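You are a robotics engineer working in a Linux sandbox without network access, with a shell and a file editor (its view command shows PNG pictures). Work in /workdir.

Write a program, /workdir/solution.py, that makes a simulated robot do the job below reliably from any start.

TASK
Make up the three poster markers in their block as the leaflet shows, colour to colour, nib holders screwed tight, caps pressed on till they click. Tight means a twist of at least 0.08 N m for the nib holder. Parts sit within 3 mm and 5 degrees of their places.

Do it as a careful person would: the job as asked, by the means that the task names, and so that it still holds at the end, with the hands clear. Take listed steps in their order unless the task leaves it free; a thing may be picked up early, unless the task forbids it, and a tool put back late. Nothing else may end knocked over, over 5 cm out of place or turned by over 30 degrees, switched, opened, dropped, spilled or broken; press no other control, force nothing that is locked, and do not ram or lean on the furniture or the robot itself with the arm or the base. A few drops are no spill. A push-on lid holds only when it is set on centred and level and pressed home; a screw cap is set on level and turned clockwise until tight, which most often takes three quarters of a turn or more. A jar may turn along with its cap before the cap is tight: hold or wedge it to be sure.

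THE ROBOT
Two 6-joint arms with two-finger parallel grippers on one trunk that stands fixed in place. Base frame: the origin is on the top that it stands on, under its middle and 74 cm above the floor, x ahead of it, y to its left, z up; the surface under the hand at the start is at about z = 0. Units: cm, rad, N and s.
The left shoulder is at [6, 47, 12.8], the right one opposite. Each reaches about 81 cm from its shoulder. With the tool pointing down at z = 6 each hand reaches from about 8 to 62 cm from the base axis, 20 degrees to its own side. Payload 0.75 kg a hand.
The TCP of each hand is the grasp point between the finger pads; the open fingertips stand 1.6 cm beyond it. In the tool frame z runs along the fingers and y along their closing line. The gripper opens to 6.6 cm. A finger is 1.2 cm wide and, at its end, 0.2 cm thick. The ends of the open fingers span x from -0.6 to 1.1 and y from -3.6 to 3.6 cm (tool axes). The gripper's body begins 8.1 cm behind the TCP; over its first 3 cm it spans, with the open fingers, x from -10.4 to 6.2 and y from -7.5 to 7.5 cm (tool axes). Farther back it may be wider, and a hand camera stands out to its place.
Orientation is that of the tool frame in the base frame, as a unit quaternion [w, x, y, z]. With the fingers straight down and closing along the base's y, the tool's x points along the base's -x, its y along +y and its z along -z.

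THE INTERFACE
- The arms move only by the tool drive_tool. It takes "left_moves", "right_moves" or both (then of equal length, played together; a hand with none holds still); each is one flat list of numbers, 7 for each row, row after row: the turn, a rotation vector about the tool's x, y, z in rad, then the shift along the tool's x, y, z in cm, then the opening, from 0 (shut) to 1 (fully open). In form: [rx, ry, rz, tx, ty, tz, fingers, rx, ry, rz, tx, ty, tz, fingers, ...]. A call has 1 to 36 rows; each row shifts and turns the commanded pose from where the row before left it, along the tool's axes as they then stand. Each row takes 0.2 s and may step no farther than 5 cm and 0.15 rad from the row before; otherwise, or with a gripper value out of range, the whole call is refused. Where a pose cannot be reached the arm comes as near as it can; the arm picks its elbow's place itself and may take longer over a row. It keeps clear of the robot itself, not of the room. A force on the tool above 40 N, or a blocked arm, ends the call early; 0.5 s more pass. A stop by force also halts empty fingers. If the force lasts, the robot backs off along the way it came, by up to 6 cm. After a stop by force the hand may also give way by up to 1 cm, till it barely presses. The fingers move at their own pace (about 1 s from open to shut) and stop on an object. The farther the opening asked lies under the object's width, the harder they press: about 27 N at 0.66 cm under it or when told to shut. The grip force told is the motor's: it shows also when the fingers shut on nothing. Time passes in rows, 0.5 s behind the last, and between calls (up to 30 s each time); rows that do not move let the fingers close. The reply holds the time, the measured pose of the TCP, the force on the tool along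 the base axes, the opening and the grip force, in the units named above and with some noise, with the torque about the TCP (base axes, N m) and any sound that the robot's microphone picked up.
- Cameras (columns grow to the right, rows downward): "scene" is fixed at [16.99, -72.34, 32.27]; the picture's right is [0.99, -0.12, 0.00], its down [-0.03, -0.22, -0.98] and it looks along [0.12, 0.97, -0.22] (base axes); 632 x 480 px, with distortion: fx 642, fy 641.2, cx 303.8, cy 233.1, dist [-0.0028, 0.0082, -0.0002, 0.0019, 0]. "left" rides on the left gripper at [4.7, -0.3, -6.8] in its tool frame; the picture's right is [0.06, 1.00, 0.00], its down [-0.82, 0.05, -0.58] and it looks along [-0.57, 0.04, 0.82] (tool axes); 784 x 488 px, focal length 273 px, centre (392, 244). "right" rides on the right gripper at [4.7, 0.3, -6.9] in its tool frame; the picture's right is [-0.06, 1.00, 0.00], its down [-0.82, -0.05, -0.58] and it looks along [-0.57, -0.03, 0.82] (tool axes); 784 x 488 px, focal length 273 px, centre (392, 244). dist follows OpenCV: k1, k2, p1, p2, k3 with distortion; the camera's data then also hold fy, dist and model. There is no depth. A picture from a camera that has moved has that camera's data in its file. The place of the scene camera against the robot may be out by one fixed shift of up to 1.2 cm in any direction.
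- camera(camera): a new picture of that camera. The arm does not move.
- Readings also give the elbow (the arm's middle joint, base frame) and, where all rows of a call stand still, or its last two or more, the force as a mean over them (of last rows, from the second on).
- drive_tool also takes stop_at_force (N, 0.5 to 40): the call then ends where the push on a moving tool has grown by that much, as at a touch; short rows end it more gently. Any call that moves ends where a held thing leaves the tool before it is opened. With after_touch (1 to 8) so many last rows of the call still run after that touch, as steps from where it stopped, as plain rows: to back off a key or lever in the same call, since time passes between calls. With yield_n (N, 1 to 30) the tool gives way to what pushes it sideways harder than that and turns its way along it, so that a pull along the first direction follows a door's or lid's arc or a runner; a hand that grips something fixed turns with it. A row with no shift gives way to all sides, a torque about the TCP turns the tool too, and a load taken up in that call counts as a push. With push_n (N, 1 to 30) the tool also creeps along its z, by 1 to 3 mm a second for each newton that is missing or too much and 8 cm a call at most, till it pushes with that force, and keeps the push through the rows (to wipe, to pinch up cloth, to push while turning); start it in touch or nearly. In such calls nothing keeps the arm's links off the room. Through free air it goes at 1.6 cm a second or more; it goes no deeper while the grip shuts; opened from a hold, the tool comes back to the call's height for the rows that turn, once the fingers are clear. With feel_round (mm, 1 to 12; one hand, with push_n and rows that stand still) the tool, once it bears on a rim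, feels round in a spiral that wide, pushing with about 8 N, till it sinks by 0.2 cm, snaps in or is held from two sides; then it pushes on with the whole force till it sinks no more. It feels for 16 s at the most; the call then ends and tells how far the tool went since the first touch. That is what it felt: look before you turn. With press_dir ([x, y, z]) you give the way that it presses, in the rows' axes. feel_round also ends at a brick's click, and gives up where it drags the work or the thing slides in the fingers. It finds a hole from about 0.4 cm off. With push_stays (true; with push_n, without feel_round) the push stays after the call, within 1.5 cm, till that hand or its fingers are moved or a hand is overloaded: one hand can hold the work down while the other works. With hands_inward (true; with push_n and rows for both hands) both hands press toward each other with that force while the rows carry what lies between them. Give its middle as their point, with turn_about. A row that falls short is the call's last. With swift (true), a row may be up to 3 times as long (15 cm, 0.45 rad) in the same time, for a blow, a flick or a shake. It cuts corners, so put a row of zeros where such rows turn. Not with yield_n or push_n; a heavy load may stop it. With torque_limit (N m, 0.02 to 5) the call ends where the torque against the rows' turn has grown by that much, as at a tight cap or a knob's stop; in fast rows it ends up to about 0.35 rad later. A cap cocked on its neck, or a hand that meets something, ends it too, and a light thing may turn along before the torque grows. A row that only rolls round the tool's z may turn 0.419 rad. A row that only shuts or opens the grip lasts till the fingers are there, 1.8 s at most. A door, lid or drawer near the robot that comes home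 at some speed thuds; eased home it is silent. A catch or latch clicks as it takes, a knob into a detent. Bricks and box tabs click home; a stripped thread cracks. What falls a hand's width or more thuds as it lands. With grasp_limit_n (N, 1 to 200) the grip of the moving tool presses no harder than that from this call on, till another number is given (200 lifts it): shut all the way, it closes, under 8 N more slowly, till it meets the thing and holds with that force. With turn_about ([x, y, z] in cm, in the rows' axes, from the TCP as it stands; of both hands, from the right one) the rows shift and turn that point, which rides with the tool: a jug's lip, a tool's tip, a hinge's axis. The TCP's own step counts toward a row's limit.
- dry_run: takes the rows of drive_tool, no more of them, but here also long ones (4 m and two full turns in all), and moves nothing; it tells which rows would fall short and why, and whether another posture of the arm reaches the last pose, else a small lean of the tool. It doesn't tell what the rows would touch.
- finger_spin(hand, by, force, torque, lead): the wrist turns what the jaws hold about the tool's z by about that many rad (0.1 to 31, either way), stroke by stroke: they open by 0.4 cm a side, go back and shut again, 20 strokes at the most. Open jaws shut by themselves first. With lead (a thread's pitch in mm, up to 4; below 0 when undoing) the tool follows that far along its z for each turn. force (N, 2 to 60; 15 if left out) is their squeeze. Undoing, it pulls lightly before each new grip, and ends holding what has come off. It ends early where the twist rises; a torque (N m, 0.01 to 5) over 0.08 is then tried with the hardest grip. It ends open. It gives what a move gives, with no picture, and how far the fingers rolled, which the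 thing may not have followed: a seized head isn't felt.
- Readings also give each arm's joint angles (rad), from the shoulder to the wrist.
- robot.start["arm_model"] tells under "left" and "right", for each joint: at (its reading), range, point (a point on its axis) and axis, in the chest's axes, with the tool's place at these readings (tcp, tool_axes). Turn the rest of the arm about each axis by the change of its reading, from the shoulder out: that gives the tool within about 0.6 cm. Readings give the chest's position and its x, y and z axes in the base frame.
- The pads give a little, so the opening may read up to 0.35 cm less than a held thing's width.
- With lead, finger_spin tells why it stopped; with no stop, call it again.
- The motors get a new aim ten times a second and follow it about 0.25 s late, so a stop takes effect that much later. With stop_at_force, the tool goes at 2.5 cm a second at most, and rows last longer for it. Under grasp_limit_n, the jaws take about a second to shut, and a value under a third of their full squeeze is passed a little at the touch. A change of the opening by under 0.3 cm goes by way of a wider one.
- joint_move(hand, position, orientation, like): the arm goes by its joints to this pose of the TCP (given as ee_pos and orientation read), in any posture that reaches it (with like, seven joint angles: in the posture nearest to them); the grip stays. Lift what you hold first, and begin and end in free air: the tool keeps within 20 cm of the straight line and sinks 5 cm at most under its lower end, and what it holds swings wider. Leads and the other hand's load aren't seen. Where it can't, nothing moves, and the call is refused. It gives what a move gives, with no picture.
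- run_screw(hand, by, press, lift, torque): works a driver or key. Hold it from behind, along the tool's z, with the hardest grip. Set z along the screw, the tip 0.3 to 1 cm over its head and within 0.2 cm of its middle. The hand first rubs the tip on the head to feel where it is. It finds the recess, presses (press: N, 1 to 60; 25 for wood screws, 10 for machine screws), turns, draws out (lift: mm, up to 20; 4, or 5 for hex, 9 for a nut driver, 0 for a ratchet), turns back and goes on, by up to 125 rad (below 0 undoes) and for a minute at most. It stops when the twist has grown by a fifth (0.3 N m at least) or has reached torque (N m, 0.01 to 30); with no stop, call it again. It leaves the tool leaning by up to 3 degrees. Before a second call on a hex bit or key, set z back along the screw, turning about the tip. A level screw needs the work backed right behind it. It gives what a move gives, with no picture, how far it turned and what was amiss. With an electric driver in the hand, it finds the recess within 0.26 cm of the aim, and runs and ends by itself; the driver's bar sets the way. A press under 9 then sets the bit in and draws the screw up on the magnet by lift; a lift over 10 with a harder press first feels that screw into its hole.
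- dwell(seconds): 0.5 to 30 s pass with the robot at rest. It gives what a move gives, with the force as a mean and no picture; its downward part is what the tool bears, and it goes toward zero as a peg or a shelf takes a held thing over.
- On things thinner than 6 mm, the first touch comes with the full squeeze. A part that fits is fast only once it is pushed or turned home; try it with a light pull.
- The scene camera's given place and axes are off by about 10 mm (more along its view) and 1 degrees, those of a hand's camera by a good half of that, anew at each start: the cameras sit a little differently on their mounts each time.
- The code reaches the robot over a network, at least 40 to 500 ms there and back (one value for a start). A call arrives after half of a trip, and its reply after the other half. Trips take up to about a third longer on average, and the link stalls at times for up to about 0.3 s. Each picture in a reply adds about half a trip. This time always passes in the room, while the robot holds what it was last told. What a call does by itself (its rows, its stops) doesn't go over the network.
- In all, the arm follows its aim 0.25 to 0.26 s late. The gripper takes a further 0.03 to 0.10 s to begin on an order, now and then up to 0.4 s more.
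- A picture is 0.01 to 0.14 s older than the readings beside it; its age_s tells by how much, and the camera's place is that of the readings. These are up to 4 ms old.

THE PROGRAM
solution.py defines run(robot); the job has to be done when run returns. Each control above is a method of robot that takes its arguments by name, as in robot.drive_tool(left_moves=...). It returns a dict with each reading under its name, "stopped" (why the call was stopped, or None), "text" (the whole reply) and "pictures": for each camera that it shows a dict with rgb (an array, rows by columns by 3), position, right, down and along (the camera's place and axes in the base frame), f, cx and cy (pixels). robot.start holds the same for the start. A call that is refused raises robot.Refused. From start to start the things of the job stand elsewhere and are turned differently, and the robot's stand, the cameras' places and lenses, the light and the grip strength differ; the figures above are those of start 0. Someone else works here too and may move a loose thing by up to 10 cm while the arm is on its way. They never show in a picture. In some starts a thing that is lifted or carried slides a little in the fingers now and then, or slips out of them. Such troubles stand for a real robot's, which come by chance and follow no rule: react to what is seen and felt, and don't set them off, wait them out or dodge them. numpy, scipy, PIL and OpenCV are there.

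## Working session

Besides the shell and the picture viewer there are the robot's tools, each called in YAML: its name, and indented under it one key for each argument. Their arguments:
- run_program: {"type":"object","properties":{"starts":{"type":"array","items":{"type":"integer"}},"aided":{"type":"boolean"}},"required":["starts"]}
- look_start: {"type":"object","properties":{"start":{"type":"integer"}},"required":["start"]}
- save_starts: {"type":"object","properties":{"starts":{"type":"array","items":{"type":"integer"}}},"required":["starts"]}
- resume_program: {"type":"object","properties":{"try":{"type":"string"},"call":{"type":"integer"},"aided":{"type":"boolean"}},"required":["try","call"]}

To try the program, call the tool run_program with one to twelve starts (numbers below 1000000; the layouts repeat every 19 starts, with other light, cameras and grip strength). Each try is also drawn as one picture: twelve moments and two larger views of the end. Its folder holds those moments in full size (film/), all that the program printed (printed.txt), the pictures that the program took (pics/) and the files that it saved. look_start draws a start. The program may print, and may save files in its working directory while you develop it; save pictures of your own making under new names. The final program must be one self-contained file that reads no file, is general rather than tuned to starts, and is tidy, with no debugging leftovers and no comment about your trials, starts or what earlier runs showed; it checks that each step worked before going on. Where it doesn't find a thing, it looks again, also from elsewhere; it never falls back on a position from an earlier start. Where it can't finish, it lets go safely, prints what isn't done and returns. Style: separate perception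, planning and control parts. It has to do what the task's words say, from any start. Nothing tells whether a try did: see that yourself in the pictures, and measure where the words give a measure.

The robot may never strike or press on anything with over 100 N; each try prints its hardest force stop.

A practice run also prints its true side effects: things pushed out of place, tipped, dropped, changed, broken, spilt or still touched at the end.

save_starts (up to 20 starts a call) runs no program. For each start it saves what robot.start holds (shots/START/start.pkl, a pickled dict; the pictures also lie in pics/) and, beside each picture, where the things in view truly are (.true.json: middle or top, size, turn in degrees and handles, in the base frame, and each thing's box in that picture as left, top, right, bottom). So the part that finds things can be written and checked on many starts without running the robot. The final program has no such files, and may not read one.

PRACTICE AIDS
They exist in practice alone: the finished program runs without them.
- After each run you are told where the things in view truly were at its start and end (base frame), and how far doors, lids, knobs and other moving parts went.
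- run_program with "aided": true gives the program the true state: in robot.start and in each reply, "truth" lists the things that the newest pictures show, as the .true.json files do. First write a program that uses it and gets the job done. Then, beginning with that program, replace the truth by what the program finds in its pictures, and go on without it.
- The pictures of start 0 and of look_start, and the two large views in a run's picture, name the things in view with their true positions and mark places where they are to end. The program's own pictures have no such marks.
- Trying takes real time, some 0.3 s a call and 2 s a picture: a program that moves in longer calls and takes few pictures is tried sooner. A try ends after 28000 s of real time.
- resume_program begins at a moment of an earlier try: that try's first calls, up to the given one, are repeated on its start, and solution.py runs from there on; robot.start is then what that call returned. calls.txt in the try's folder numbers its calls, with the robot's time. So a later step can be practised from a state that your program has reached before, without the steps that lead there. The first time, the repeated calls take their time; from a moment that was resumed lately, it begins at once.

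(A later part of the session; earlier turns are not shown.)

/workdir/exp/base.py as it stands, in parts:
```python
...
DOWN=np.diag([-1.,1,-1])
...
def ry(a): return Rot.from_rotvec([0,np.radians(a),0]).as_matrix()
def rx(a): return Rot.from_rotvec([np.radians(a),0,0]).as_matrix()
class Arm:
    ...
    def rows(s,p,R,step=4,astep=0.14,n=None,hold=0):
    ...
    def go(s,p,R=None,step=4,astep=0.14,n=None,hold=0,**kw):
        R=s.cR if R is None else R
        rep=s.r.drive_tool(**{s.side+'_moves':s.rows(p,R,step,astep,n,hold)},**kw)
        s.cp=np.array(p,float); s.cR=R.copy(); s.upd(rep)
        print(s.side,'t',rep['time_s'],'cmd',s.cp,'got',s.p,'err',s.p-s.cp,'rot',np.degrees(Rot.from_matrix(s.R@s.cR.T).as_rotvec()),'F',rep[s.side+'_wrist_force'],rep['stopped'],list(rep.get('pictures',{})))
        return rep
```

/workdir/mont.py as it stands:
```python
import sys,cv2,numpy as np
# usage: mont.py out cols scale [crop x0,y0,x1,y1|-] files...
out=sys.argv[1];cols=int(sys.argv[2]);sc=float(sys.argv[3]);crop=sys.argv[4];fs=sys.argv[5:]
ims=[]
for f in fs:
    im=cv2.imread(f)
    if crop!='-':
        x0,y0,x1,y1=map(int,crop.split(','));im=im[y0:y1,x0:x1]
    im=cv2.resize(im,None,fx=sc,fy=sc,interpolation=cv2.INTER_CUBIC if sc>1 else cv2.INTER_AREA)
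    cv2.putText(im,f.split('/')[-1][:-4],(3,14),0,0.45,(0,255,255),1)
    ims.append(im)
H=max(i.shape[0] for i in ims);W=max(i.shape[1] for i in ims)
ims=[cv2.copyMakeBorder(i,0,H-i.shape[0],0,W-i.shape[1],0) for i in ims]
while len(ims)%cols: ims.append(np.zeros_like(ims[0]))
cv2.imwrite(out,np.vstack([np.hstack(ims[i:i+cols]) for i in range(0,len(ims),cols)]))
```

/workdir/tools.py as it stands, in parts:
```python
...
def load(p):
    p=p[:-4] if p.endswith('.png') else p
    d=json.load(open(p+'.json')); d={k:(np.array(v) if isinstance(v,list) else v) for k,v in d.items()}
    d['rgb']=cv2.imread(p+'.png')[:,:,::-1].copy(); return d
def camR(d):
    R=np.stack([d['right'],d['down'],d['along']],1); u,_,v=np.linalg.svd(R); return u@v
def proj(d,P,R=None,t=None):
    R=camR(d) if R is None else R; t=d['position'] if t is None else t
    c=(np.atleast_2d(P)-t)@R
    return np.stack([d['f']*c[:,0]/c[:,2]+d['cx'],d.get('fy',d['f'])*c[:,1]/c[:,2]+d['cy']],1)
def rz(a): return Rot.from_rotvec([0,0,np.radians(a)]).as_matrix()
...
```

View /workdir/view/a.png

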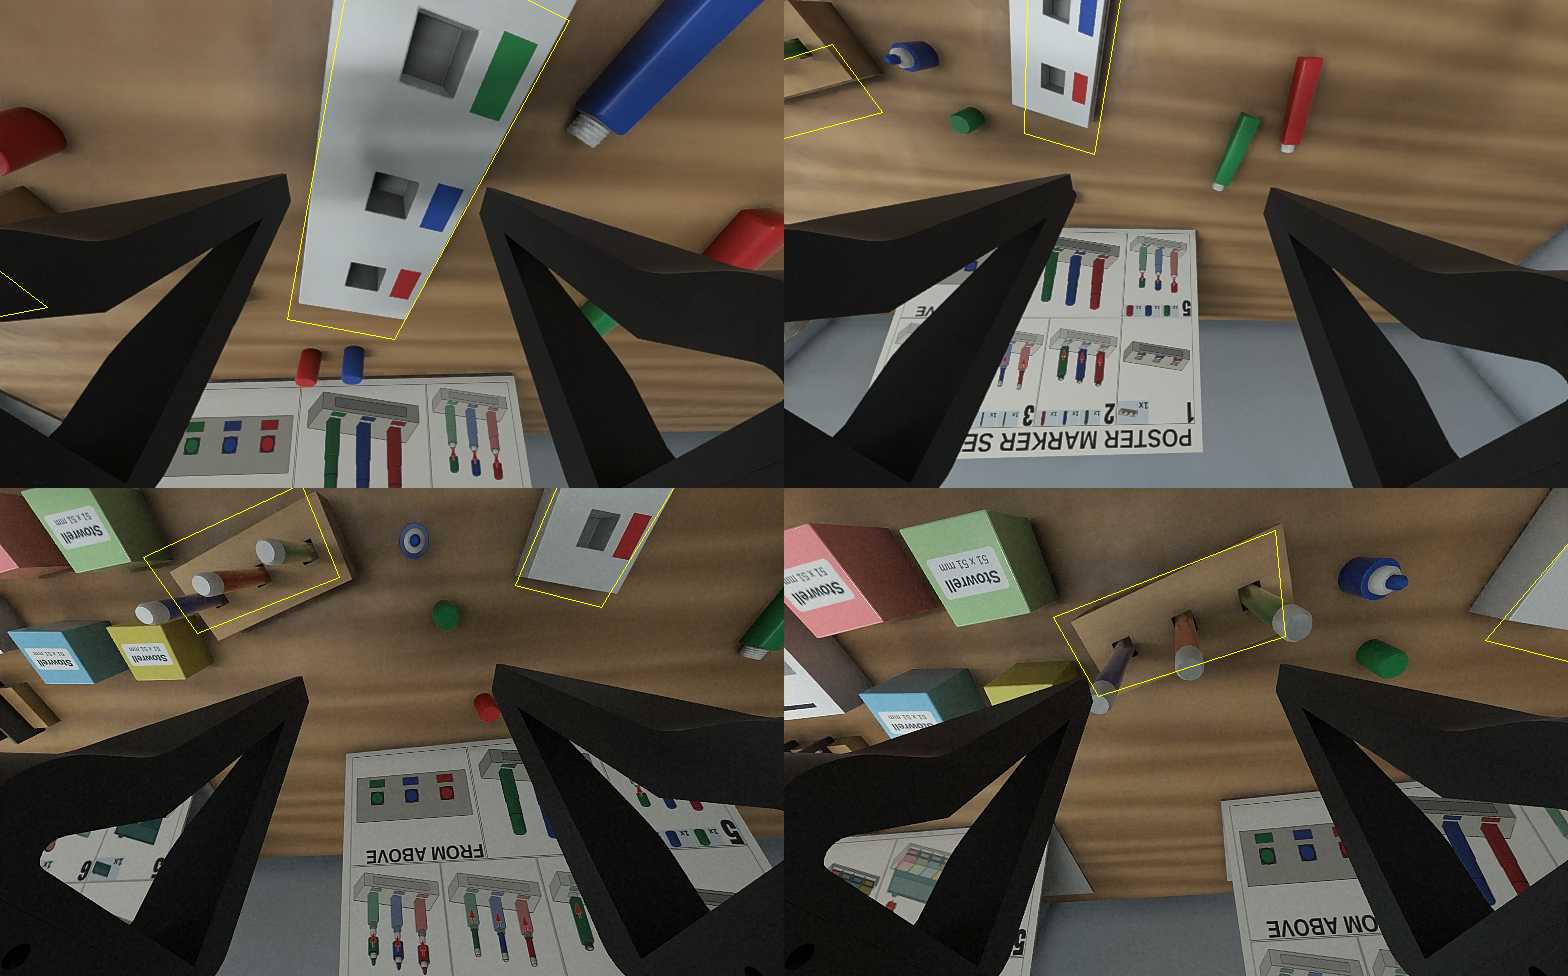

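View /workdir/view/b.png

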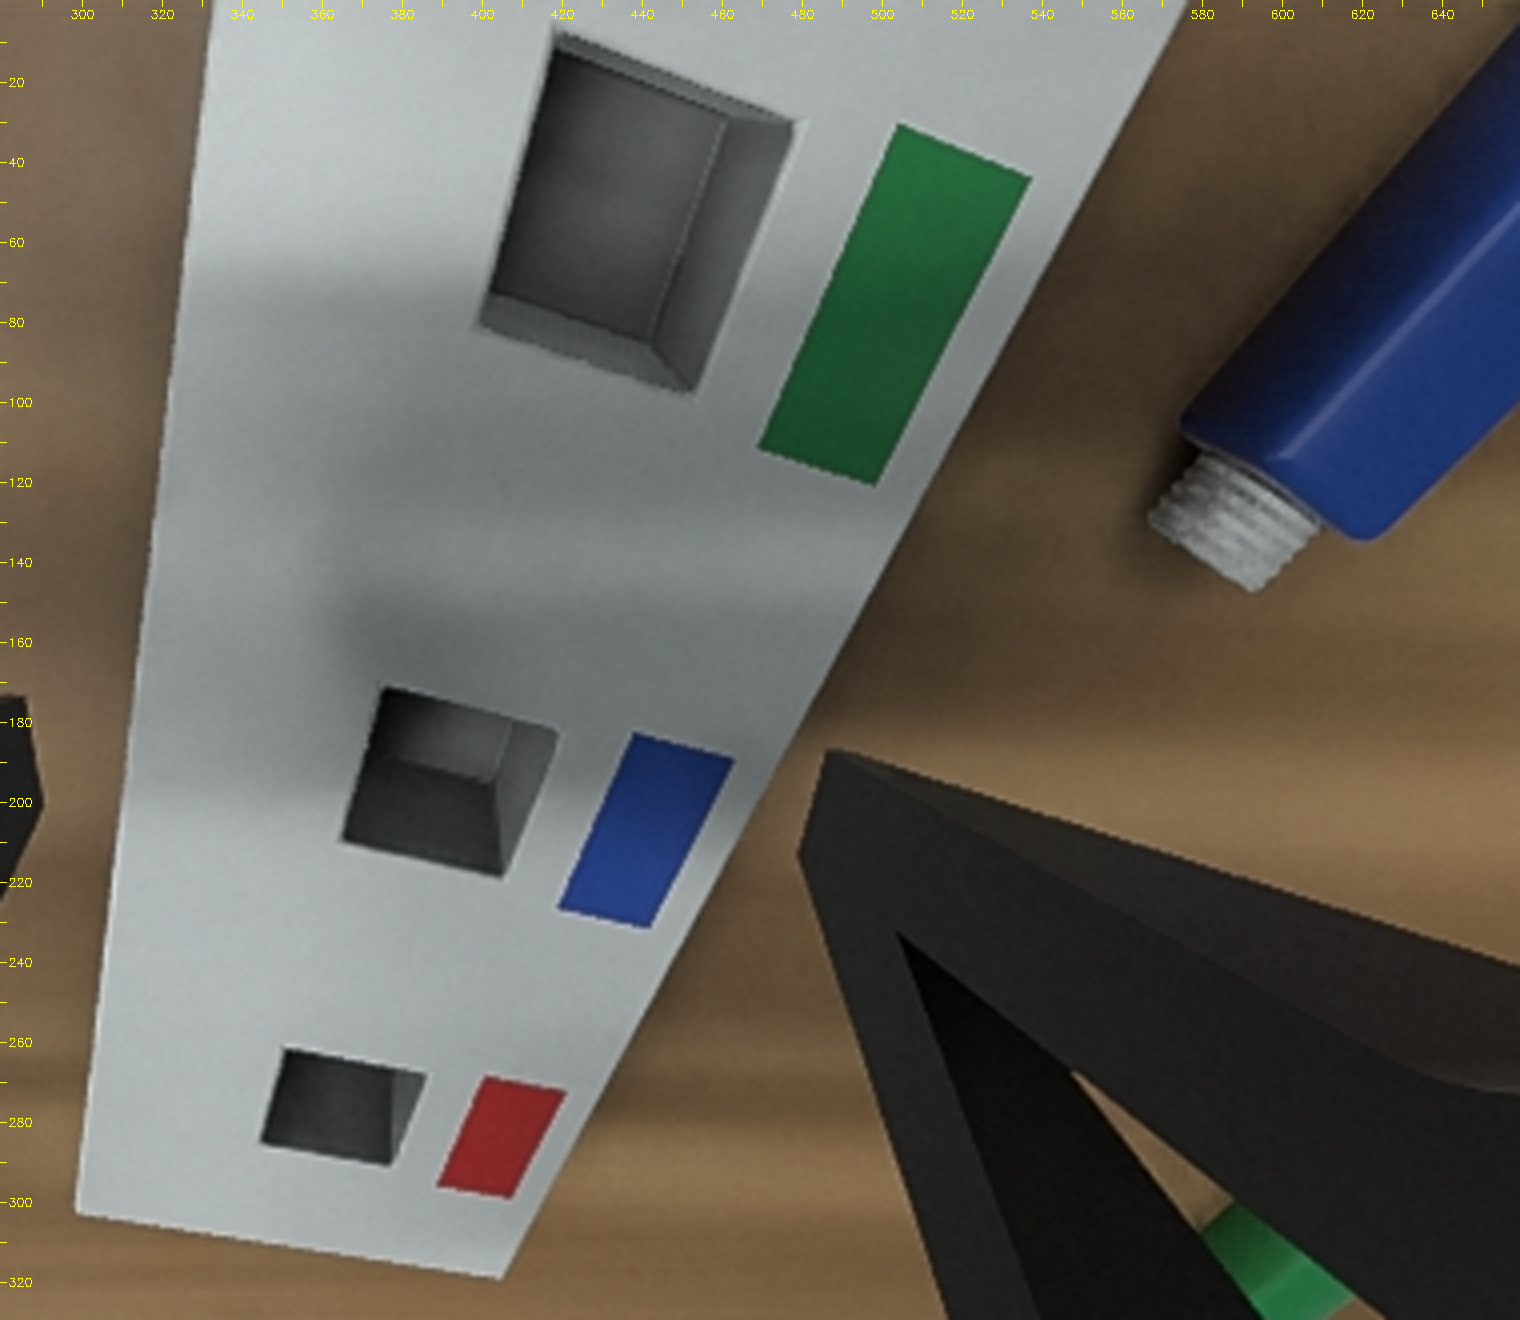

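```bash
cd /workdir && python3 - <<'EOF'
from tools import *
d=load('runs/002_start0/pics/019_left')
# block frame: x long axis; green at +x?, tags at side
px=np.array([(418.5,7),(478,29.5),(453,98),(399,80.5),(375.5,171),(419,182.5),(405,219),(365,209.5),(351,261.5),(386,268),(377,291),(344.5,285),
(504,30.5),(537.5,44),(498.5,121),(469,111.5),(438,182.5),(463,189),(442,231.5),(419,226.5),(401,268.5),(421,272.5),(408,299),(389,296),(298.5,302.5),(405,319),(461,29.5),(442,85.5)])
def model(g):
    pitch,s,y0,tl,t0,t1,dep=g
    P=[]
    for k in (1,0,-1): P+=[(k*pitch+s/2,y0+s/2,3.4),(k*pitch+s/2,y0-s/2,3.4),(k*pitch-s/2,y0-s/2,3.4),(k*pitch-s/2,y0+s/2,3.4)]
    for k in (1,0,-1): P+=[(k*pitch+tl/2,t0,3.4),(k*pitch+tl/2,t1,3.4),(k*pitch-tl/2,t1,3.4),(k*pitch-tl/2,t0,3.4)]
    P+=[(-10,4,3.4),(-10,-4,3.4),(pitch+s/2,y0-s/2,3.4-dep),(pitch-s/2,y0-s/2,3.4-dep)]
    return np.array(P)@rz(165).T+[24.8,9,0]
def res(x):
    R=Rot.from_rotvec(x[:3]).as_matrix()@camR(d); return (proj(d,model(x[6:]),R,d['position']+x[3:6])-px).ravel()
r=least_squares(res,np.r_[np.zeros(6),6,2.4,0,3,-2,-3.4,2.8])
print(np.degrees(r.x[:3]),r.x[3:6],r.x[6:],np.abs(r.fun).max(),r.fun.std())
EOF
```

```text
[-0.16  -4.383 -2.376] [ 0.153 -0.003 -0.352] [ 6.25   2.284  0.009  2.814 -2.041 -3.441  2.798] 1.1132436707963222 0.33660099489355405
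```

```bash
cd /workdir && cat >> exp/base.py <<'EOF'
LOG=[]
def snap(robot,arm,tag='',cam=None,other=None):
    rep=robot.camera(camera=cam or arm.side)
    d=robot.dwell(seconds=0.5) if False else None
    LOG.append(dict(kind='pic',tag=tag,cam=cam or arm.side,rep={k:v for k,v in arm.rep.items() if k not in('pictures','text')},pic={k:v for k,v in rep['pictures'][cam or arm.side].items() if k!='rgb'},truth=rep.get('truth'),cp=arm.cp.copy(),cR=arm.cR.copy()))
    return rep
def dump(robot):
    pickle.dump(dict(log=LOG,start={k:v for k,v in robot.start.items() if k!='pictures'}),open('log.pkl','wb'))
def thing(robot,name):
    return [t for t in robot.start['truth'] if t['name']==name]
EOF
cat > exp/e2.py <<'EOF'
def run(robot):
    L=Arm(robot,'left');R=Arm(robot,'right')
    b=np.array(thing(robot,'marker block')[0]['centre'])
    rng=np.random.default_rng(1)
    L.go([28,42,28],DOWN);R.go([28,-42,28],DOWN)
    for A,sg in((L,1),(R,-1)):
        for k in range(22):
            yaw=-sg*45+rng.uniform(-80,80); tilt=rng.uniform(-15,35) if k>8 else 0; roll=rng.uniform(-15,15) if k>8 else 0
            Rt=rz(yaw)@ry(-tilt)@rx(roll)@DOWN
            h=rng.uniform(14,27)
            look=Rt@np.array([-np.sin(.15),0,np.cos(.15)])
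            cam=b+[rng.uniform(-3,3),rng.uniform(-3,3),1.7]+look*((h+3)/look[2])
            p=cam-Rt@[4.7,0,-6.8]; p[2]=max(p[2],16)
            if p[0]>36 or np.hypot(p[0],p[1])<16 or p[0]<12: continue
            if 'fall short' in robot.dry_run(**{A.side+'_moves':A.rows(p,Rt)})['text']: continue
            A.go(p,Rt,hold=3)
            snap(robot,A)
        A.go([28,sg*42,28],DOWN)
        for o in (1,.7,.5,.35,.2,0):
            A.open=o; A.go(A.cp,hold=5); snap(robot,A,'open')
        A.open=1;A.go(A.cp,hold=5)
    dump(robot)
EOF
cat exp/base.py exp/e2.py > solution.py
```

```text
(no output)
```

run_program:
  starts: [7,2,15,26]
  aided: true

```text
start 7: the program ran to its end; ended at 145 s after 120 calls; force stops 0; side effects: none; picture: runs/003_start7/film.png
truly, at the start (base frame, cm): marker block middle [22.8, 8.2, 1.7], turned -83.0 degrees; marker barrel middle [20.0, 33.6, 1.1], turned -115.0 degrees; ink cartridge middle [33.1, -14.7, 6.4], turned -86.0 degrees; marker barrel middle [25.8, 22.0, 1.1], turned -84.0 degrees; ink cartridge middle [33.4, -19.2, 6.4], turned -86.0 degrees; marker barrel middle [32.5, 28.4, 1.1], turned -102.0 degrees; ink cartridge middle [32.7, -10.2, 6.4], turned -86.0 degrees; nib holder middle [7.0, 9.7, 2.7], turned -151.0 degrees; marker cap middle [36.0, 3.3, 1.6], turned -167.0 degrees; nib holder middle [23.2, -9.0, 2.7], turned -66.0 degrees; marker cap middle [26.3, -23.6, 1.6], turned 154.0 degrees; nib holder middle [40.2, -19.2, 2.7], turned -16.0 degrees; marker cap middle [35.3, -1.2, 1.6], turned -9.0 degrees; cartridge holder middle [33.1, -14.7, 2.0], turned -86.0 degrees; marker leaflet middle [51.9, 16.7, 13.3], turned -95.0 degrees; memo cube middle [31.0, -32.0, 2.5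], turned -94.0 degrees
truly, at the end (base frame, cm): marker block middle [22.8, 8.2, 1.7], turned -83.0 degrees; marker barrel middle [20.0, 33.6, 1.1], turned -115.0 degrees; ink cartridge middle [33.1, -14.7, 6.4], turned -86.0 degrees; marker barrel middle [25.8, 22.0, 1.1], turned -84.0 degrees; ink cartridge middle [33.4, -19.2, 6.4], turned -86.0 degrees; marker barrel middle [32.5, 28.4, 1.1], turned -102.0 degrees; ink cartridge middle [32.7, -10.2, 6.4], turned -86.0 degrees; nib holder middle [7.0, 9.7, 2.7], turned -151.0 degrees; marker cap middle [36.0, 3.3, 1.6], turned -167.0 degrees; nib holder middle [23.2, -9.0, 2.7], turned -66.0 degrees; marker cap middle [26.3, -23.6, 1.6], turned 154.0 degrees; nib holder middle [40.2, -19.2, 2.7], turned -16.0 degrees; marker cap middle [35.3, -1.2, 1.6], turned -9.0 degrees; memo cube middle [30.5, -41.5, 2.5], turned -96.0 degrees; memo cube middle [21.0, -41.0, 2.5], turned -85.0 degrees; memo cube middle [31.0, -32.0, 2.5], turned -94.0 degrees
F [0.1, -0.4, -5.1] None []
left t 90.2 cmd [28. 42. 28.] got [28.04 42.1  27.67] err [ 0.04  0.1  -0.33] rot [-0.458  0.917  0.115] F [0.6, -1.7, -3.7] None []
left t 92.9 cmd [28. 42. 28.] got [28.04 42.13 27.76] err [ 0.04  0.13 -0.24] rot [-0.458  0.802  0.115] F [1.7, -1.1, -1.8] None []
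left t 95.5 cmd [28. 42. 28.] got [28.04 42.12 27.83] err [ 0.04  0.12 -0.17] rot [-0.458  0.688  0.229] F [1.8, -1.0, -1.4] None []
left t 98.2 cmd [28. 42. 28.] got [28.04 42.11 27.87] err [ 0.04  0.11 -0.13] rot [-0.573  0.573  0.229] F [2.7, -1.3, 1.0] None []
left t 100.9 cmd [28. 42. 28.] got [28.09 42.18 27.9 ] err [ 0.09  0.18 -0.1 ] rot [-0.458  0.458  0.229] F [2.2, 0.5, -0.6] None []
left t 103.5 cmd [28. 42. 28.] got [28.08 42.17 27.93] err [ 0.08  0.17 -0.07] rot [-0.458  0.344  0.229] F [2.0, -1.2, 1.2] None []
left t 106.8 cmd [28. 42. 28.] got [28.08 42.16 27.95] err [ 0.08  0.16 -0.05] rot [-0.458  0.344  0.229] F [0.3, -1.3, -0.5] None []
right t 114.7 cmd [20.408  6.605 19.597] got [20.3   6.38 19.75] err [-0.108 -0.225  0.153] rot [ 0.275 -0.459 -0.346] F [-2.0, -13.0, -4.4] None []
right t 117.7 cmd [16.168  4.696 26.08 ] got [16.08  4.64 26.35] err [-0.088 -0.056  0.27 ] rot [ 0.334 -0.628 -0.288] F [-1.3, -16.1, -9.1] None []
right t 121.6 cmd [26.533  1.826 19.558] got [26.54  1.98 18.9 ] err [ 0.007  0.154 -0.658] rot [-1.084 -0.194  0.189] F [5.7, 9.8, 3.2] None []
right t 126.2 cmd [ 28. -42.  28.] got [ 27.97 -41.96  27.43] err [-0.03  0.04 -0.57] rot [0.802 0.573 0.688] F [-0.3, -0.5, -5.2] None []
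right t 128.3 cmd [ 28. -42.  28.] got [ 27.99 -42.17  27.52] err [-0.01 -0.17 -0.48] rot [0.802 0.573 0.115] F [0.4, 1.6, -3.2] None []
right t 130.9 cmd [ 28. -42.  28.] got [ 28.01 -42.17  27.59] err [ 0.01 -0.17 -0.41] rot [0.802 0.458 0.115] F [2.5, 1.7, -2.3] None []
right t 133.6 cmd [ 28. -42.  28.] got [ 28.02 -42.16  27.65] err [ 0.02 -0.16 -0.35] rot [0.917 0.344 0.115] F [1.9, 0.2, -1.8] None []
right t 136.2 cmd [ 28. -42.  28.] got [ 28.02 -42.14  27.7 ] err [ 0.02 -0.14 -0.3 ] rot [1.031 0.344 0.115] F [0.5, 1.1, -3.1] None []
right t 139.0 cmd [ 28. -42.  28.] got [ 28.01 -42.18  27.75] err [ 0.01 -0.18 -0.25] rot [0.917 0.229 0.115] F [1.1, 0.4, -0.6] None []
right t 141.6 cmd [ 28. -42.  28.] got [ 28.   -42.16  27.77] err [ 0.   -0.16 -0.23] rot [1.031 0.229 0.115] F [1.1, 0.7, -1.2] None []
right t 144.9 cmd [ 28. -42.  28.] got [ 27.99 -42.13  27.8 ] err [-0.01 -0.13 -0.2 ] rot [1.031 0.229 0.115] F [1.2, 1.1, -0.1] None []

start 2: the program ran to its end; ended at 185 s after 126 calls; force stops 0; side effects: none; picture: runs/003_start2/film.png
truly, at the start (base frame, cm): marker block middle [28.5, 4.0, 1.7], turned 128.0 degrees; marker barrel middle [18.5, 28.7, 1.1], turned -78.0 degrees; ink cartridge middle [39.0, -18.5, 6.4], turned -67.0 degrees; marker barrel middle [37.2, 21.1, 1.1], turned -106.0 degrees; ink cartridge middle [40.8, -22.7, 6.4], turned -67.0 degrees; marker barrel middle [40.2, 28.3, 1.1], turned -114.0 degrees; ink cartridge middle [37.3, -14.4, 6.4], turned -67.0 degrees; nib holder middle [48.5, -12.6, 2.7], turned -34.0 degrees; marker cap middle [47.7, -34.4, 1.6], turned 178.0 degrees; nib holder middle [27.9, -10.9, 2.7], turned -44.0 degrees; marker cap middle [11.5, -10.4, 1.6], turned 158.0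 degrees; nib holder middle [49.5, 8.3, 2.7], turned 32.0 degrees; marker cap middle [25.3, -17.3, 1.6], turned -118.0 degrees; cartridge holder middle [39.0, -18.5, 2.0], turned -67.0 degrees; memo cube middle [36.0, -32.0, 2.5], turned -94.0 degrees; memo cube middle [26.5, -31.5, 2.5], turned -87.0 degrees
truly, at the end (base frame, cm): marker block middle [28.5, 4.0, 1.7], turned 128.0 degrees; marker barrel middle [18.5, 28.7, 1.1], turned -78.0 degrees; ink cartridge middle [39.0, -18.5, 6.4], turned -67.0 degrees; marker barrel middle [37.2, 21.1, 1.1], turned -106.0 degrees; ink cartridge middle [40.8, -22.7, 6.4], turned -67.0 degrees; marker barrel middle [40.2, 28.3, 1.1], turned -114.0 degrees; ink cartridge middle [37.3, -14.4, 6.4], turned -67.0 degrees; nib holder middle [48.5, -12.6, 2.7], turned -34.0 degrees; marker cap middle [47.7, -34.4, 1.6], turned 178.0 degrees; nib holder middle [27.9, -10.9, 2.7], turned -44.0 degrees; marker cap middle [11.5, -10.4, 1.6], turned 158.0 degrees; nib holder middle [49.5, 8.3, 2.7], turned 32.0 degrees; marker cap middle [25.3, -17.3, 1.6], turned -118.0 degrees; memo cube middle [26.0, -41.0, 2.5], turned -85.0 degrees; memo cube middle [35.5, -41.5, 2.5], turned -96.0 degrees; memo cube middle [26.5, -31.5, 2.5], turned -87.0 degrees
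7.91] err [ 0.74  0.31 -0.09] rot [-0.802  0.344 -0.688] F [0.5, -1.2, -0.1] None []
left t 111.3 cmd [28. 42. 28.] got [28.74 42.34 27.95] err [ 0.74  0.34 -0.05] rot [-0.802  0.344 -0.688] F [0.6, 0.0, -1.4] None []
right t 117.4 cmd [28.855  2.366 16.242] got [29.06  2.38 16.56] err [0.205 0.014 0.318] rot [-0.069 -0.453  0.194] F [-7.6, -17.7, -6.0] None []
right t 126.3 cmd [24.974  2.893 25.093] got [25.12  3.24 22.98] err [ 0.146  0.347 -2.113] rot [-2.191  0.483 -0.286] F [0.9, 0.2, -4.7] None []
right t 131.0 cmd [26.108  2.405 19.597] got [26.24  2.6  18.17] err [ 0.132  0.195 -1.427] rot [-1.793  0.116 -0.066] F [6.5, 12.9, 2.4] None []
right t 135.6 cmd [16.625  0.83  22.175] got [16.65  0.59 22.28] err [ 0.025 -0.24   0.105] rot [-0.249 -0.435  0.301] F [0.9, -11.9, -4.1] None []
right t 141.1 cmd [21.868  0.496 26.08 ] got [21.72  0.42 26.22] err [-0.148 -0.076  0.14 ] rot [-0.    -0.621 -0.152] F [-3.1, -13.5, -7.9] None []
right t 146.3 cmd [19.044  5.658 21.982] got [19.03  5.6  22.45] err [-0.014 -0.058  0.468] rot [ 0.931 -0.614  0.152] F [0.7, 1.0, 1.4] None []
right t 151.8 cmd [32.233 -2.374 19.558] got [32.04 -2.54 19.78] err [-0.193 -0.166  0.222] rot [ 0.011 -0.431 -0.074] F [-8.2, -9.8, -4.6] None []
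right t 158.4 cmd [28.049  3.97  20.615] got [28.26  4.02 21.44] err [0.211 0.05  0.825] rot [ 0.845 -0.938 -0.096] F [0.4, 0.6, 1.9] None []
right t 163.2 cmd [ 28. -42.  28.] got [ 28.28 -41.86  27.87] err [ 0.28  0.14 -0.13] rot [ 0.802  0.    -0.115] F [7.5, 0.9, 4.5] None []
right t 165.4 cmd [ 28. -42.  28.] got [ 28.17 -42.01  27.86] err [ 0.17 -0.01 -0.14] rot [ 0.573  0.229 -0.115] F [5.5, 1.5, 4.0] None []
right t 168.6 cmd [ 28. -42.  28.] got [ 28.14 -42.14  27.83] err [ 0.14 -0.14 -0.17] rot [ 0.688  0.344 -0.229] F [5.3, 2.1, 2.4] None []
right t 171.8 cmd [ 28. -42.  28.] got [ 28.09 -42.11  27.82] err [ 0.09 -0.11 -0.18] rot [ 0.573  0.344 -0.229] F [5.0, 1.7, 2.1] None []
right t 175.1 cmd [ 28. -42.  28.] got [ 28.07 -42.16  27.82] err [ 0.07 -0.16 -0.18] rot [ 0.573  0.344 -0.344] F [3.1, 0.9, 0.9] None []
right t 178.3 cmd [ 28. -42.  28.] got [ 28.05 -42.15  27.83] err [ 0.05 -0.15 -0.17] rot [ 0.688  0.344 -0.344] F [4.1, 0.5, 0.9] None []
right t 181.3 cmd [ 28. -42.  28.] got [ 28.01 -42.11  27.83] err [ 0.01 -0.11 -0.17] rot [ 0.573  0.344 -0.229] F [3.2, 1.8, 1.2] None []
right t 185.0 cmd [ 28. -42.  28.] got [ 28.   -42.16  27.84] err [ 0.   -0.16 -0.16] rot [ 0.688  0.344 -0.344] F [2.5, 1.1, 0.6] None []

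start 15: the program ran to its end; ended at 113 s after 122 calls; force stops 0; side effects: none; picture: runs/003_start15/film.png
truly, at the start (base frame, cm): marker block middle [27.9, 10.7, 1.7], turned -174.0 degrees; marker barrel middle [12.8, 22.7, 1.1], turned -92.0 degrees; ink cartridge middle [36.8, -17.0, 6.4], turned -90.0 degrees; marker barrel middle [31.1, 20.0, 1.1], turned -104.0 degrees; ink cartridge middle [36.9, -21.5, 6.4], turned -90.0 degrees; marker barrel middle [22.1, 30.0, 1.1], turned -110.0 degrees; ink cartridge middle [36.8, -12.5, 6.4], turned -90.0 degrees; nib holder middle [32.2, -4.0, 2.7], turned 128.0 degrees; marker cap middle [19.8, -5.3, 1.6], turned 13.0 degrees; nib holder middle [13.8, -12.1, 2.7], turned 85.0 degrees; marker cap middle [39.5, -33.9, 1.6], turned -169.0 degrees; nib holder middle [38.1, 0.8, 2.7], turned -159.0 degrees; marker cap middle [28.9, -11.2, 1.6], turned -1.0 degrees; cartridge holder middle [36.8, -17.0, 2.0], turned -90.0 degrees; memo cube middle [31.0, -32.0, 2.5], turned -94.0 degrees; memo cube middle [21.5, -31.5, 2.5], turned -87.0 degrees
truly, at the end (base frame, cm): marker block middle [27.9, 10.7, 1.7], turned -174.0 degrees; marker barrel middle [12.8, 22.7, 1.1], turned -92.0 degrees; ink cartridge middle [36.8, -17.0, 6.4], turned -90.0 degrees; marker barrel middle [31.1, 20.0, 1.1], turned -104.0 degrees; ink cartridge middle [36.9, -21.5, 6.4], turned -90.0 degrees; marker barrel middle [22.1, 30.0, 1.1], turned -110.0 degrees; ink cartridge middle [36.8, -12.5, 6.4], turned -90.0 degrees; nib holder middle [32.2, -4.0, 2.7], turned 128.0 degrees; marker cap middle [19.8, -5.3, 1.6], turned 13.0 degrees; nib holder middle [13.8, -12.1, 2.7], turned 85.0 degrees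; marker cap middle [39.5, -33.9, 1.6], turned -169.0 degrees; nib holder middle [38.1, 0.8, 2.7], turned -159.0 degrees; marker cap middle [28.9, -11.2, 1.6], turned -1.0 degrees; memo cube middle [30.5, -41.5, 2.5], turned -96.0 degrees; memo cube middle [21.0, -41.0, 2.5], turned -85.0 degrees; memo cube middle [31.0, -32.0, 2.5], turned -94.0 degrees
573  0.115] F [1.4, -0.8, -4.3] None []
left t 70.1 cmd [28. 42. 28.] got [28.09 41.97 27.62] err [ 0.09 -0.03 -0.38] rot [-0.344  0.573  0.229] F [1.5, -1.1, -4.3] None []
left t 72.1 cmd [28. 42. 28.] got [28.1  42.09 27.65] err [ 0.1   0.09 -0.35] rot [-0.458  0.458  0.344] F [0.9, -1.3, -2.8] None []
left t 74.2 cmd [28. 42. 28.] got [28.1  42.07 27.7 ] err [ 0.1   0.07 -0.3 ] rot [-0.229  0.458  0.344] F [1.4, 0.5, -3.2] None []
left t 76.2 cmd [28. 42. 28.] got [28.11 42.1  27.75] err [ 0.11  0.1  -0.25] rot [-0.344  0.344  0.344] F [2.9, -0.8, -0.5] None []
left t 78.2 cmd [28. 42. 28.] got [28.06 42.11 27.8 ] err [ 0.06  0.11 -0.2 ] rot [-0.344  0.458  0.344] F [0.1, 1.0, -3.5] None []
left t 80.3 cmd [28. 42. 28.] got [28.05 42.13 27.84] err [ 0.05  0.13 -0.16] rot [-0.344  0.458  0.344] F [1.8, 0.0, -2.2] None []
left t 83.0 cmd [28. 42. 28.] got [28.04 42.12 27.89] err [ 0.04  0.12 -0.11] rot [-0.344  0.344  0.344] F [1.2, 0.1, -1.5] None []
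right t 87.3 cmd [25.508  9.105 19.597] got [25.68  9.01 19.91] err [ 0.172 -0.095  0.313] rot [ 0.024 -0.485 -0.368] F [-4.4, -15.7, -5.6] None []
right t 90.5 cmd [16.025  7.53  22.175] got [16.06  7.49 22.36] err [ 0.035 -0.04   0.185] rot [-0.154 -0.271 -0.02 ] F [0.8, -16.0, -5.9] None []
right t 94.7 cmd [31.633  4.326 19.558] got [31.55  4.34 19.8 ] err [-0.083  0.014  0.242] rot [ 0.129 -0.641 -0.192] F [-9.3, -12.5, -6.2] None []
right t 98.3 cmd [ 28. -42.  28.] got [ 28.17 -41.75  27.72] err [ 0.17  0.25 -0.28] rot [0.688 0.229 0.458] F [5.2, 1.2, 1.7] None []
right t 100.0 cmd [ 28. -42.  28.] got [ 28.18 -41.95  27.75] err [ 0.18  0.05 -0.25] rot [0.573 0.344 0.115] F [6.5, 1.5, 2.3] None []
right t 102.1 cmd [ 28. -42.  28.] got [ 28.1  -42.06  27.75] err [ 0.1  -0.06 -0.25] rot [0.573 0.458 0.115] F [4.4, 1.3, 1.1] None []
right t 104.1 cmd [ 28. -42.  28.] got [ 28.08 -42.07  27.75] err [ 0.08 -0.07 -0.25] rot [0.573 0.573 0.115] F [4.7, 0.9, 1.1] None []
right t 106.2 cmd [ 28. -42.  28.] got [ 28.05 -42.07  27.74] err [ 0.05 -0.07 -0.26] rot [0.573 0.573 0.115] F [4.3, 0.5, 1.7] None []
right t 108.2 cmd [ 28. -42.  28.] got [ 28.04 -42.09  27.76] err [ 0.04 -0.09 -0.24] rot [0.573 0.573 0.115] F [2.3, 1.9, -1.4] None []
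right t 110.3 cmd [ 28. -42.  28.] got [ 28.03 -42.09  27.76] err [ 0.03 -0.09 -0.24] rot [0.458 0.573 0.115] F [4.7, -0.2, 2.0] None []
right t 113.3 cmd [ 28. -42.  28.] got [ 28.04 -42.14  27.76] err [ 0.04 -0.14 -0.24] rot [0.344 0.458 0.115] F [0.3, -0.6, 0.1] None []

start 26: the program ran to its end; ended at 137 s after 120 calls; force stops 0; side effects: none; picture: runs/003_start26/film.png
truly, at the start (base frame, cm): marker block middle [22.8, 8.2, 1.7], turned -83.0 degrees; marker barrel middle [20.0, 33.6, 1.1], turned -115.0 degrees; ink cartridge middle [33.1, -14.7, 6.4], turned -86.0 degrees; marker barrel middle [25.8, 22.0, 1.1], turned -84.0 degrees; ink cartridge middle [33.4, -19.2, 6.4], turned -86.0 degrees; marker barrel middle [32.5, 28.4, 1.1], turned -102.0 degrees; ink cartridge middle [32.7, -10.2, 6.4], turned -86.0 degrees; nib holder middle [7.0, 9.7, 2.7], turned -151.0 degrees; marker cap middle [36.0, 3.3, 1.6], turned -167.0 degrees; nib holder middle [23.2, -8.9, 2.7], turned -66.0 degrees; marker cap middle [26.4, -23.6, 1.6], turned 154.0 degrees; nib holder middle [40.2, -19.2, 2.7], turned -16.0 degrees; marker cap middle [35.3, -1.2, 1.6], turned -9.0 degrees; marker leaflet middle [51.9, 16.7, 13.3], turned -95.0 degrees; cartridge holder middle [33.1, -14.7, 2.0], turned -86.0 degrees; memo cube middle [31.0, -32.0, 2.5], turned -94.0 degrees
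truly, at the end (base frame, cm): marker block middle [22.8, 8.2, 1.7], turned -83.0 degrees; marker barrel middle [20.0, 33.6, 1.1], turned -115.0 degrees; ink cartridge middle [33.1, -14.7, 6.4], turned -86.0 degrees; marker barrel middle [25.8, 22.0, 1.1], turned -84.0 degrees; ink cartridge middle [33.4, -19.2, 6.4], turned -86.0 degrees; marker barrel middle [32.5, 28.4, 1.1], turned -102.0 degrees; ink cartridge middle [32.7, -10.2, 6.4], turned -86.0 degrees; nib holder middle [7.0, 9.7, 2.7], turned -151.0 degrees; marker cap middle [36.0, 3.3, 1.6], turned -167.0 degrees; nib holder middle [23.2, -8.9, 2.7], turned -66.0 degrees; marker cap middle [26.4, -23.6, 1.6], turned 154.0 degrees; nib holder middle [40.2, -19.2, 2.7], turned -16.0 degrees; marker cap middle [35.3, -1.2, 1.6], turned -9.0 degrees; memo cube middle [30.5, -41.5, 2.5], turned -96.0 degrees; memo cube middle [21.0, -41.0, 2.5], turned -85.0 degrees; memo cube middle [31.0, -32.0, 2.5], turned -94.0 degrees
0.0, -0.5, -4.2] None []
left t 85.4 cmd [28. 42. 28.] got [27.87 41.66 27.73] err [-0.13 -0.34 -0.27] rot [-0.458  0.573  0.229] F [1.7, -1.3, -2.6] None []
left t 88.6 cmd [28. 42. 28.] got [27.85 41.69 27.83] err [-0.15 -0.31 -0.17] rot [-0.458  0.344  0.344] F [3.2, -1.3, 0.9] None []
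left t 91.2 cmd [28. 42. 28.] got [27.84 41.68 27.86] err [-0.16 -0.32 -0.14] rot [-0.229  0.344  0.229] F [2.5, 0.7, -0.8] None []
left t 93.6 cmd [28. 42. 28.] got [27.82 41.71 27.91] err [-0.18 -0.29 -0.09] rot [-0.229  0.229  0.229] F [1.0, -0.7, -2.2] None []
left t 96.2 cmd [28. 42. 28.] got [27.83 41.75 27.95] err [-0.17 -0.25 -0.05] rot [-0.229  0.229  0.229] F [1.9, -0.8, -0.9] None []
left t 98.6 cmd [28. 42. 28.] got [27.82 41.74 27.97] err [-0.18 -0.26 -0.03] rot [-0.344  0.115  0.229] F [2.6, -1.2, -0.5] None []
left t 101.7 cmd [28. 42. 28.] got [27.81 41.75 27.99] err [-0.19 -0.25 -0.01] rot [-0.344  0.115  0.344] F [2.0, -0.7, 0.3] None []
right t 108.5 cmd [20.408  6.605 19.597] got [20.48  6.35 19.63] err [ 0.072 -0.255  0.033] rot [-0.203 -0.339 -0.422] F [-3.5, -12.4, -4.7] None []
right t 111.3 cmd [16.168  4.696 26.08 ] got [16.21  4.41 26.03] err [ 0.042 -0.286 -0.05 ] rot [ 0.177 -0.308 -0.121] F [-1.1, -14.2, -7.3] None []
right t 114.9 cmd [26.533  1.826 19.558] got [26.54  2.09 18.82] err [ 0.007  0.264 -0.738] rot [-0.883  0.247  0.183] F [4.8, 8.9, 4.0] None []
right t 119.3 cmd [ 28. -42.  28.] got [ 27.97 -41.97  27.41] err [-0.03  0.03 -0.59] rot [0.573 0.802 0.573] F [0.5, 1.2, -5.1] None []
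right t 121.2 cmd [ 28. -42.  28.] got [ 28.  -42.1  27.5] err [ 0.  -0.1 -0.5] rot [0.573 0.688 0.229] F [0.1, 0.5, -4.2] None []
right t 123.7 cmd [ 28. -42.  28.] got [ 28.01 -42.16  27.55] err [ 0.01 -0.16 -0.45] rot [0.458 0.573 0.   ] F [1.9, -0.3, -2.3] None []
right t 126.2 cmd [ 28. -42.  28.] got [ 27.99 -42.18  27.63] err [-0.01 -0.18 -0.37] rot [0.458 0.573 0.   ] F [-1.3, 0.8, -5.1] None []
right t 128.7 cmd [ 28. -42.  28.] got [ 28.01 -42.21  27.67] err [ 0.01 -0.21 -0.33] rot [ 0.458  0.458 -0.115] F [-0.1, 0.9, -4.4] None []
right t 131.1 cmd [ 28. -42.  28.] got [ 28.01 -42.21  27.71] err [ 0.01 -0.21 -0.29] rot [ 0.458  0.458 -0.115] F [0.4, 0.7, -3.2] None []
right t 133.6 cmd [ 28. -42.  28.] got [ 28.   -42.23  27.77] err [ 0.   -0.23 -0.23] rot [ 0.573  0.458 -0.115] F [3.2, 0.3, 0.7] None []
right t 136.7 cmd [ 28. -42.  28.] got [ 27.99 -42.23  27.79] err [-0.01 -0.23 -0.21] rot [ 0.573  0.458 -0.115] F [1.8, 0.7, 0.0] None []
```

```bash
cd /workdir; ls runs runs/*7 | head -40
```

```text
runs:
002_start0
003_start15
003_start2
003_start26
003_start7

runs/003_start7:
calls.txt
film
film.png
log.pkl
pics
printed.txt
solution.py
```

```bash
cd /workdir; head -18 runs/003_start2/printed.txt | cut -c1-200; ls runs/003_start2/pics | grep png | tr '\n' ' '; P=runs/003_start2/pics; python3 mont.py view/a.png 4 0.5 - $(ls $P/*left.png | tail -n +2 | head -20)
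```

```text
left t 2.4 cmd [28. 42. 28.] got [28.35 41.84 27.81] err [ 0.35 -0.16 -0.19] rot [-0.688  0.229 -0.229] F [6.1, -1.2, 3.9] None []
right t 4.8 cmd [ 28. -42.  28.] got [ 28.37 -41.83  27.89] err [ 0.37  0.17 -0.11] rot [0.458 0.115 0.115] F [6.9, 1.2, 3.1] None []
left t 8.6 cmd [26.557  6.512 25.956] got [26.45  6.89 26.15] err [-0.107  0.378  0.194] rot [-0.191 -0.171  0.4  ] F [-5.9, 11.3, -8.6] None []
left t 12.1 cmd [30.8    2.2   19.103] got [30.57  2.54 19.38] err [-0.23   0.34   0.277] rot [ 0.433 -0.189  0.061] F [-7.7, 12.0, -5.3] None []
left t 15.9 cmd [31.678  2.977 16.   ] got [31.59  2.89 15.41] err [-0.088 -0.087 -0.59 ] rot [ 0.834  0.325 -0.493] F [5.7, -11.0, 3.7] None []
left t 19.9 cmd [27.497  3.167 23.85 ] got [27.71  3.05 22.6 ] err [ 0.213 -0.117 -1.25 ] rot [1.484 0.478 0.475] F [1.2, -1.8, -3.0] None []
left t 23.6 cmd [26.407  1.272 18.84 ] got [26.59  1.29 18.56] err [ 0.183  0.018 -0.28 ] rot [ 0.464 -0.218  0.479] F [4.3, -8.3, 4.8] None []
left t 29.0 cmd [29.985  6.748 17.245] got [29.99  6.58 16.21] err [ 0.005 -0.168 -1.035] rot [ 1.165  0.409 -0.102] F [6.9, -12.0, 3.6] None []
left t 32.9 cmd [29.366  3.002 23.022] got [29.4   3.14 23.33] err [0.034 0.138 0.308] rot [ 0.003 -0.472 -0.043] F [-8.5, 15.4, -8.0] None []
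left t 37.6 cmd [29.725  6.246 23.697] got [29.8   5.94 22.73] err [ 0.075 -0.306 -0.967] rot [1.405 0.507 0.172] F [8.5, -13.7, 6.2] None []
left t 42.9 cmd [29.829  6.465 16.   ] got [29.87  6.45 15.8 ] err [ 0.041 -0.015 -0.2  ] rot [ 0.603 -0.188 -0.015] F [4.0, -6.8, 3.1] None []
left t 48.1 cmd [28.495  2.061 20.171] got [28.61  2.29 20.44] err [0.115 0.229 0.269] rot [-0.189 -0.126 -0.209] F [-7.7, 17.5, -6.7] None []
left t 53.0 cmd [26.481 17.685 26.607] got [26.69 17.54 26.52] err [ 0.209 -0.145 -0.087] rot [ 0.285 -0.055  0.08 ] F [4.2, -6.8, 3.1] None []
left t 57.3 cmd [22.344 11.671 27.878] got [22.21 12.05 27.97] err [-0.134  0.379  0.092] rot [-0.206 -0.693  0.024] F [-2.7, 7.5, -6.8] None []
left t 62.8 cmd [30.501  6.291 16.   ] got [30.4   6.49 16.38] err [-0.101  0.199  0.38 ] rot [ 0.148 -0.531 -0.218] F [-6.4, 10.7, -3.4] None []
left t 66.5 cmd [22.07  -0.331 19.98 ] got [22.06 -0.12 20.23] err [-0.01   0.211  0.25 ] rot [ 0.056 -0.431  0.101] F [-1.4, 14.3, -5.1] None []
left t 71.0 cmd [30.311  3.265 16.   ] got [30.3   3.42 16.31] err [-0.011  0.155  0.31 ] rot [-0.374 -0.521  0.099] F [-9.1, 11.2, -5.0] None []
left t 76.2 cmd [32.609  8.888 24.674] got [32.74  8.8  23.48] err [ 0.131 -0.088 -1.194] rot [1.673 0.897 0.246] F [-1.4, 0.5, -6.3] None []
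000_left.png 000_right.png 000_scene.png 006_left.png 010_left.png 013_left.png 017_left.png 021_left.png 025_left.png 028_left.png 033_left.png 037_left.png 041_left.png 044_left.png 050_left.png 054_left.png 057_left.png 062_left.png 066_left.png 070_left.png 073_left.png 077_left.png 080_left.png 082_left.png 085_left.png 087_left.png 090_left.png 098_right.png 108_right.png 112_right.png 116_right.png 120_right.png 125_right.png 130_right.png 134_right.png 139_right.png 141_right.png 144_right.png 146_right.png 148_right.png 151_right.png 
```

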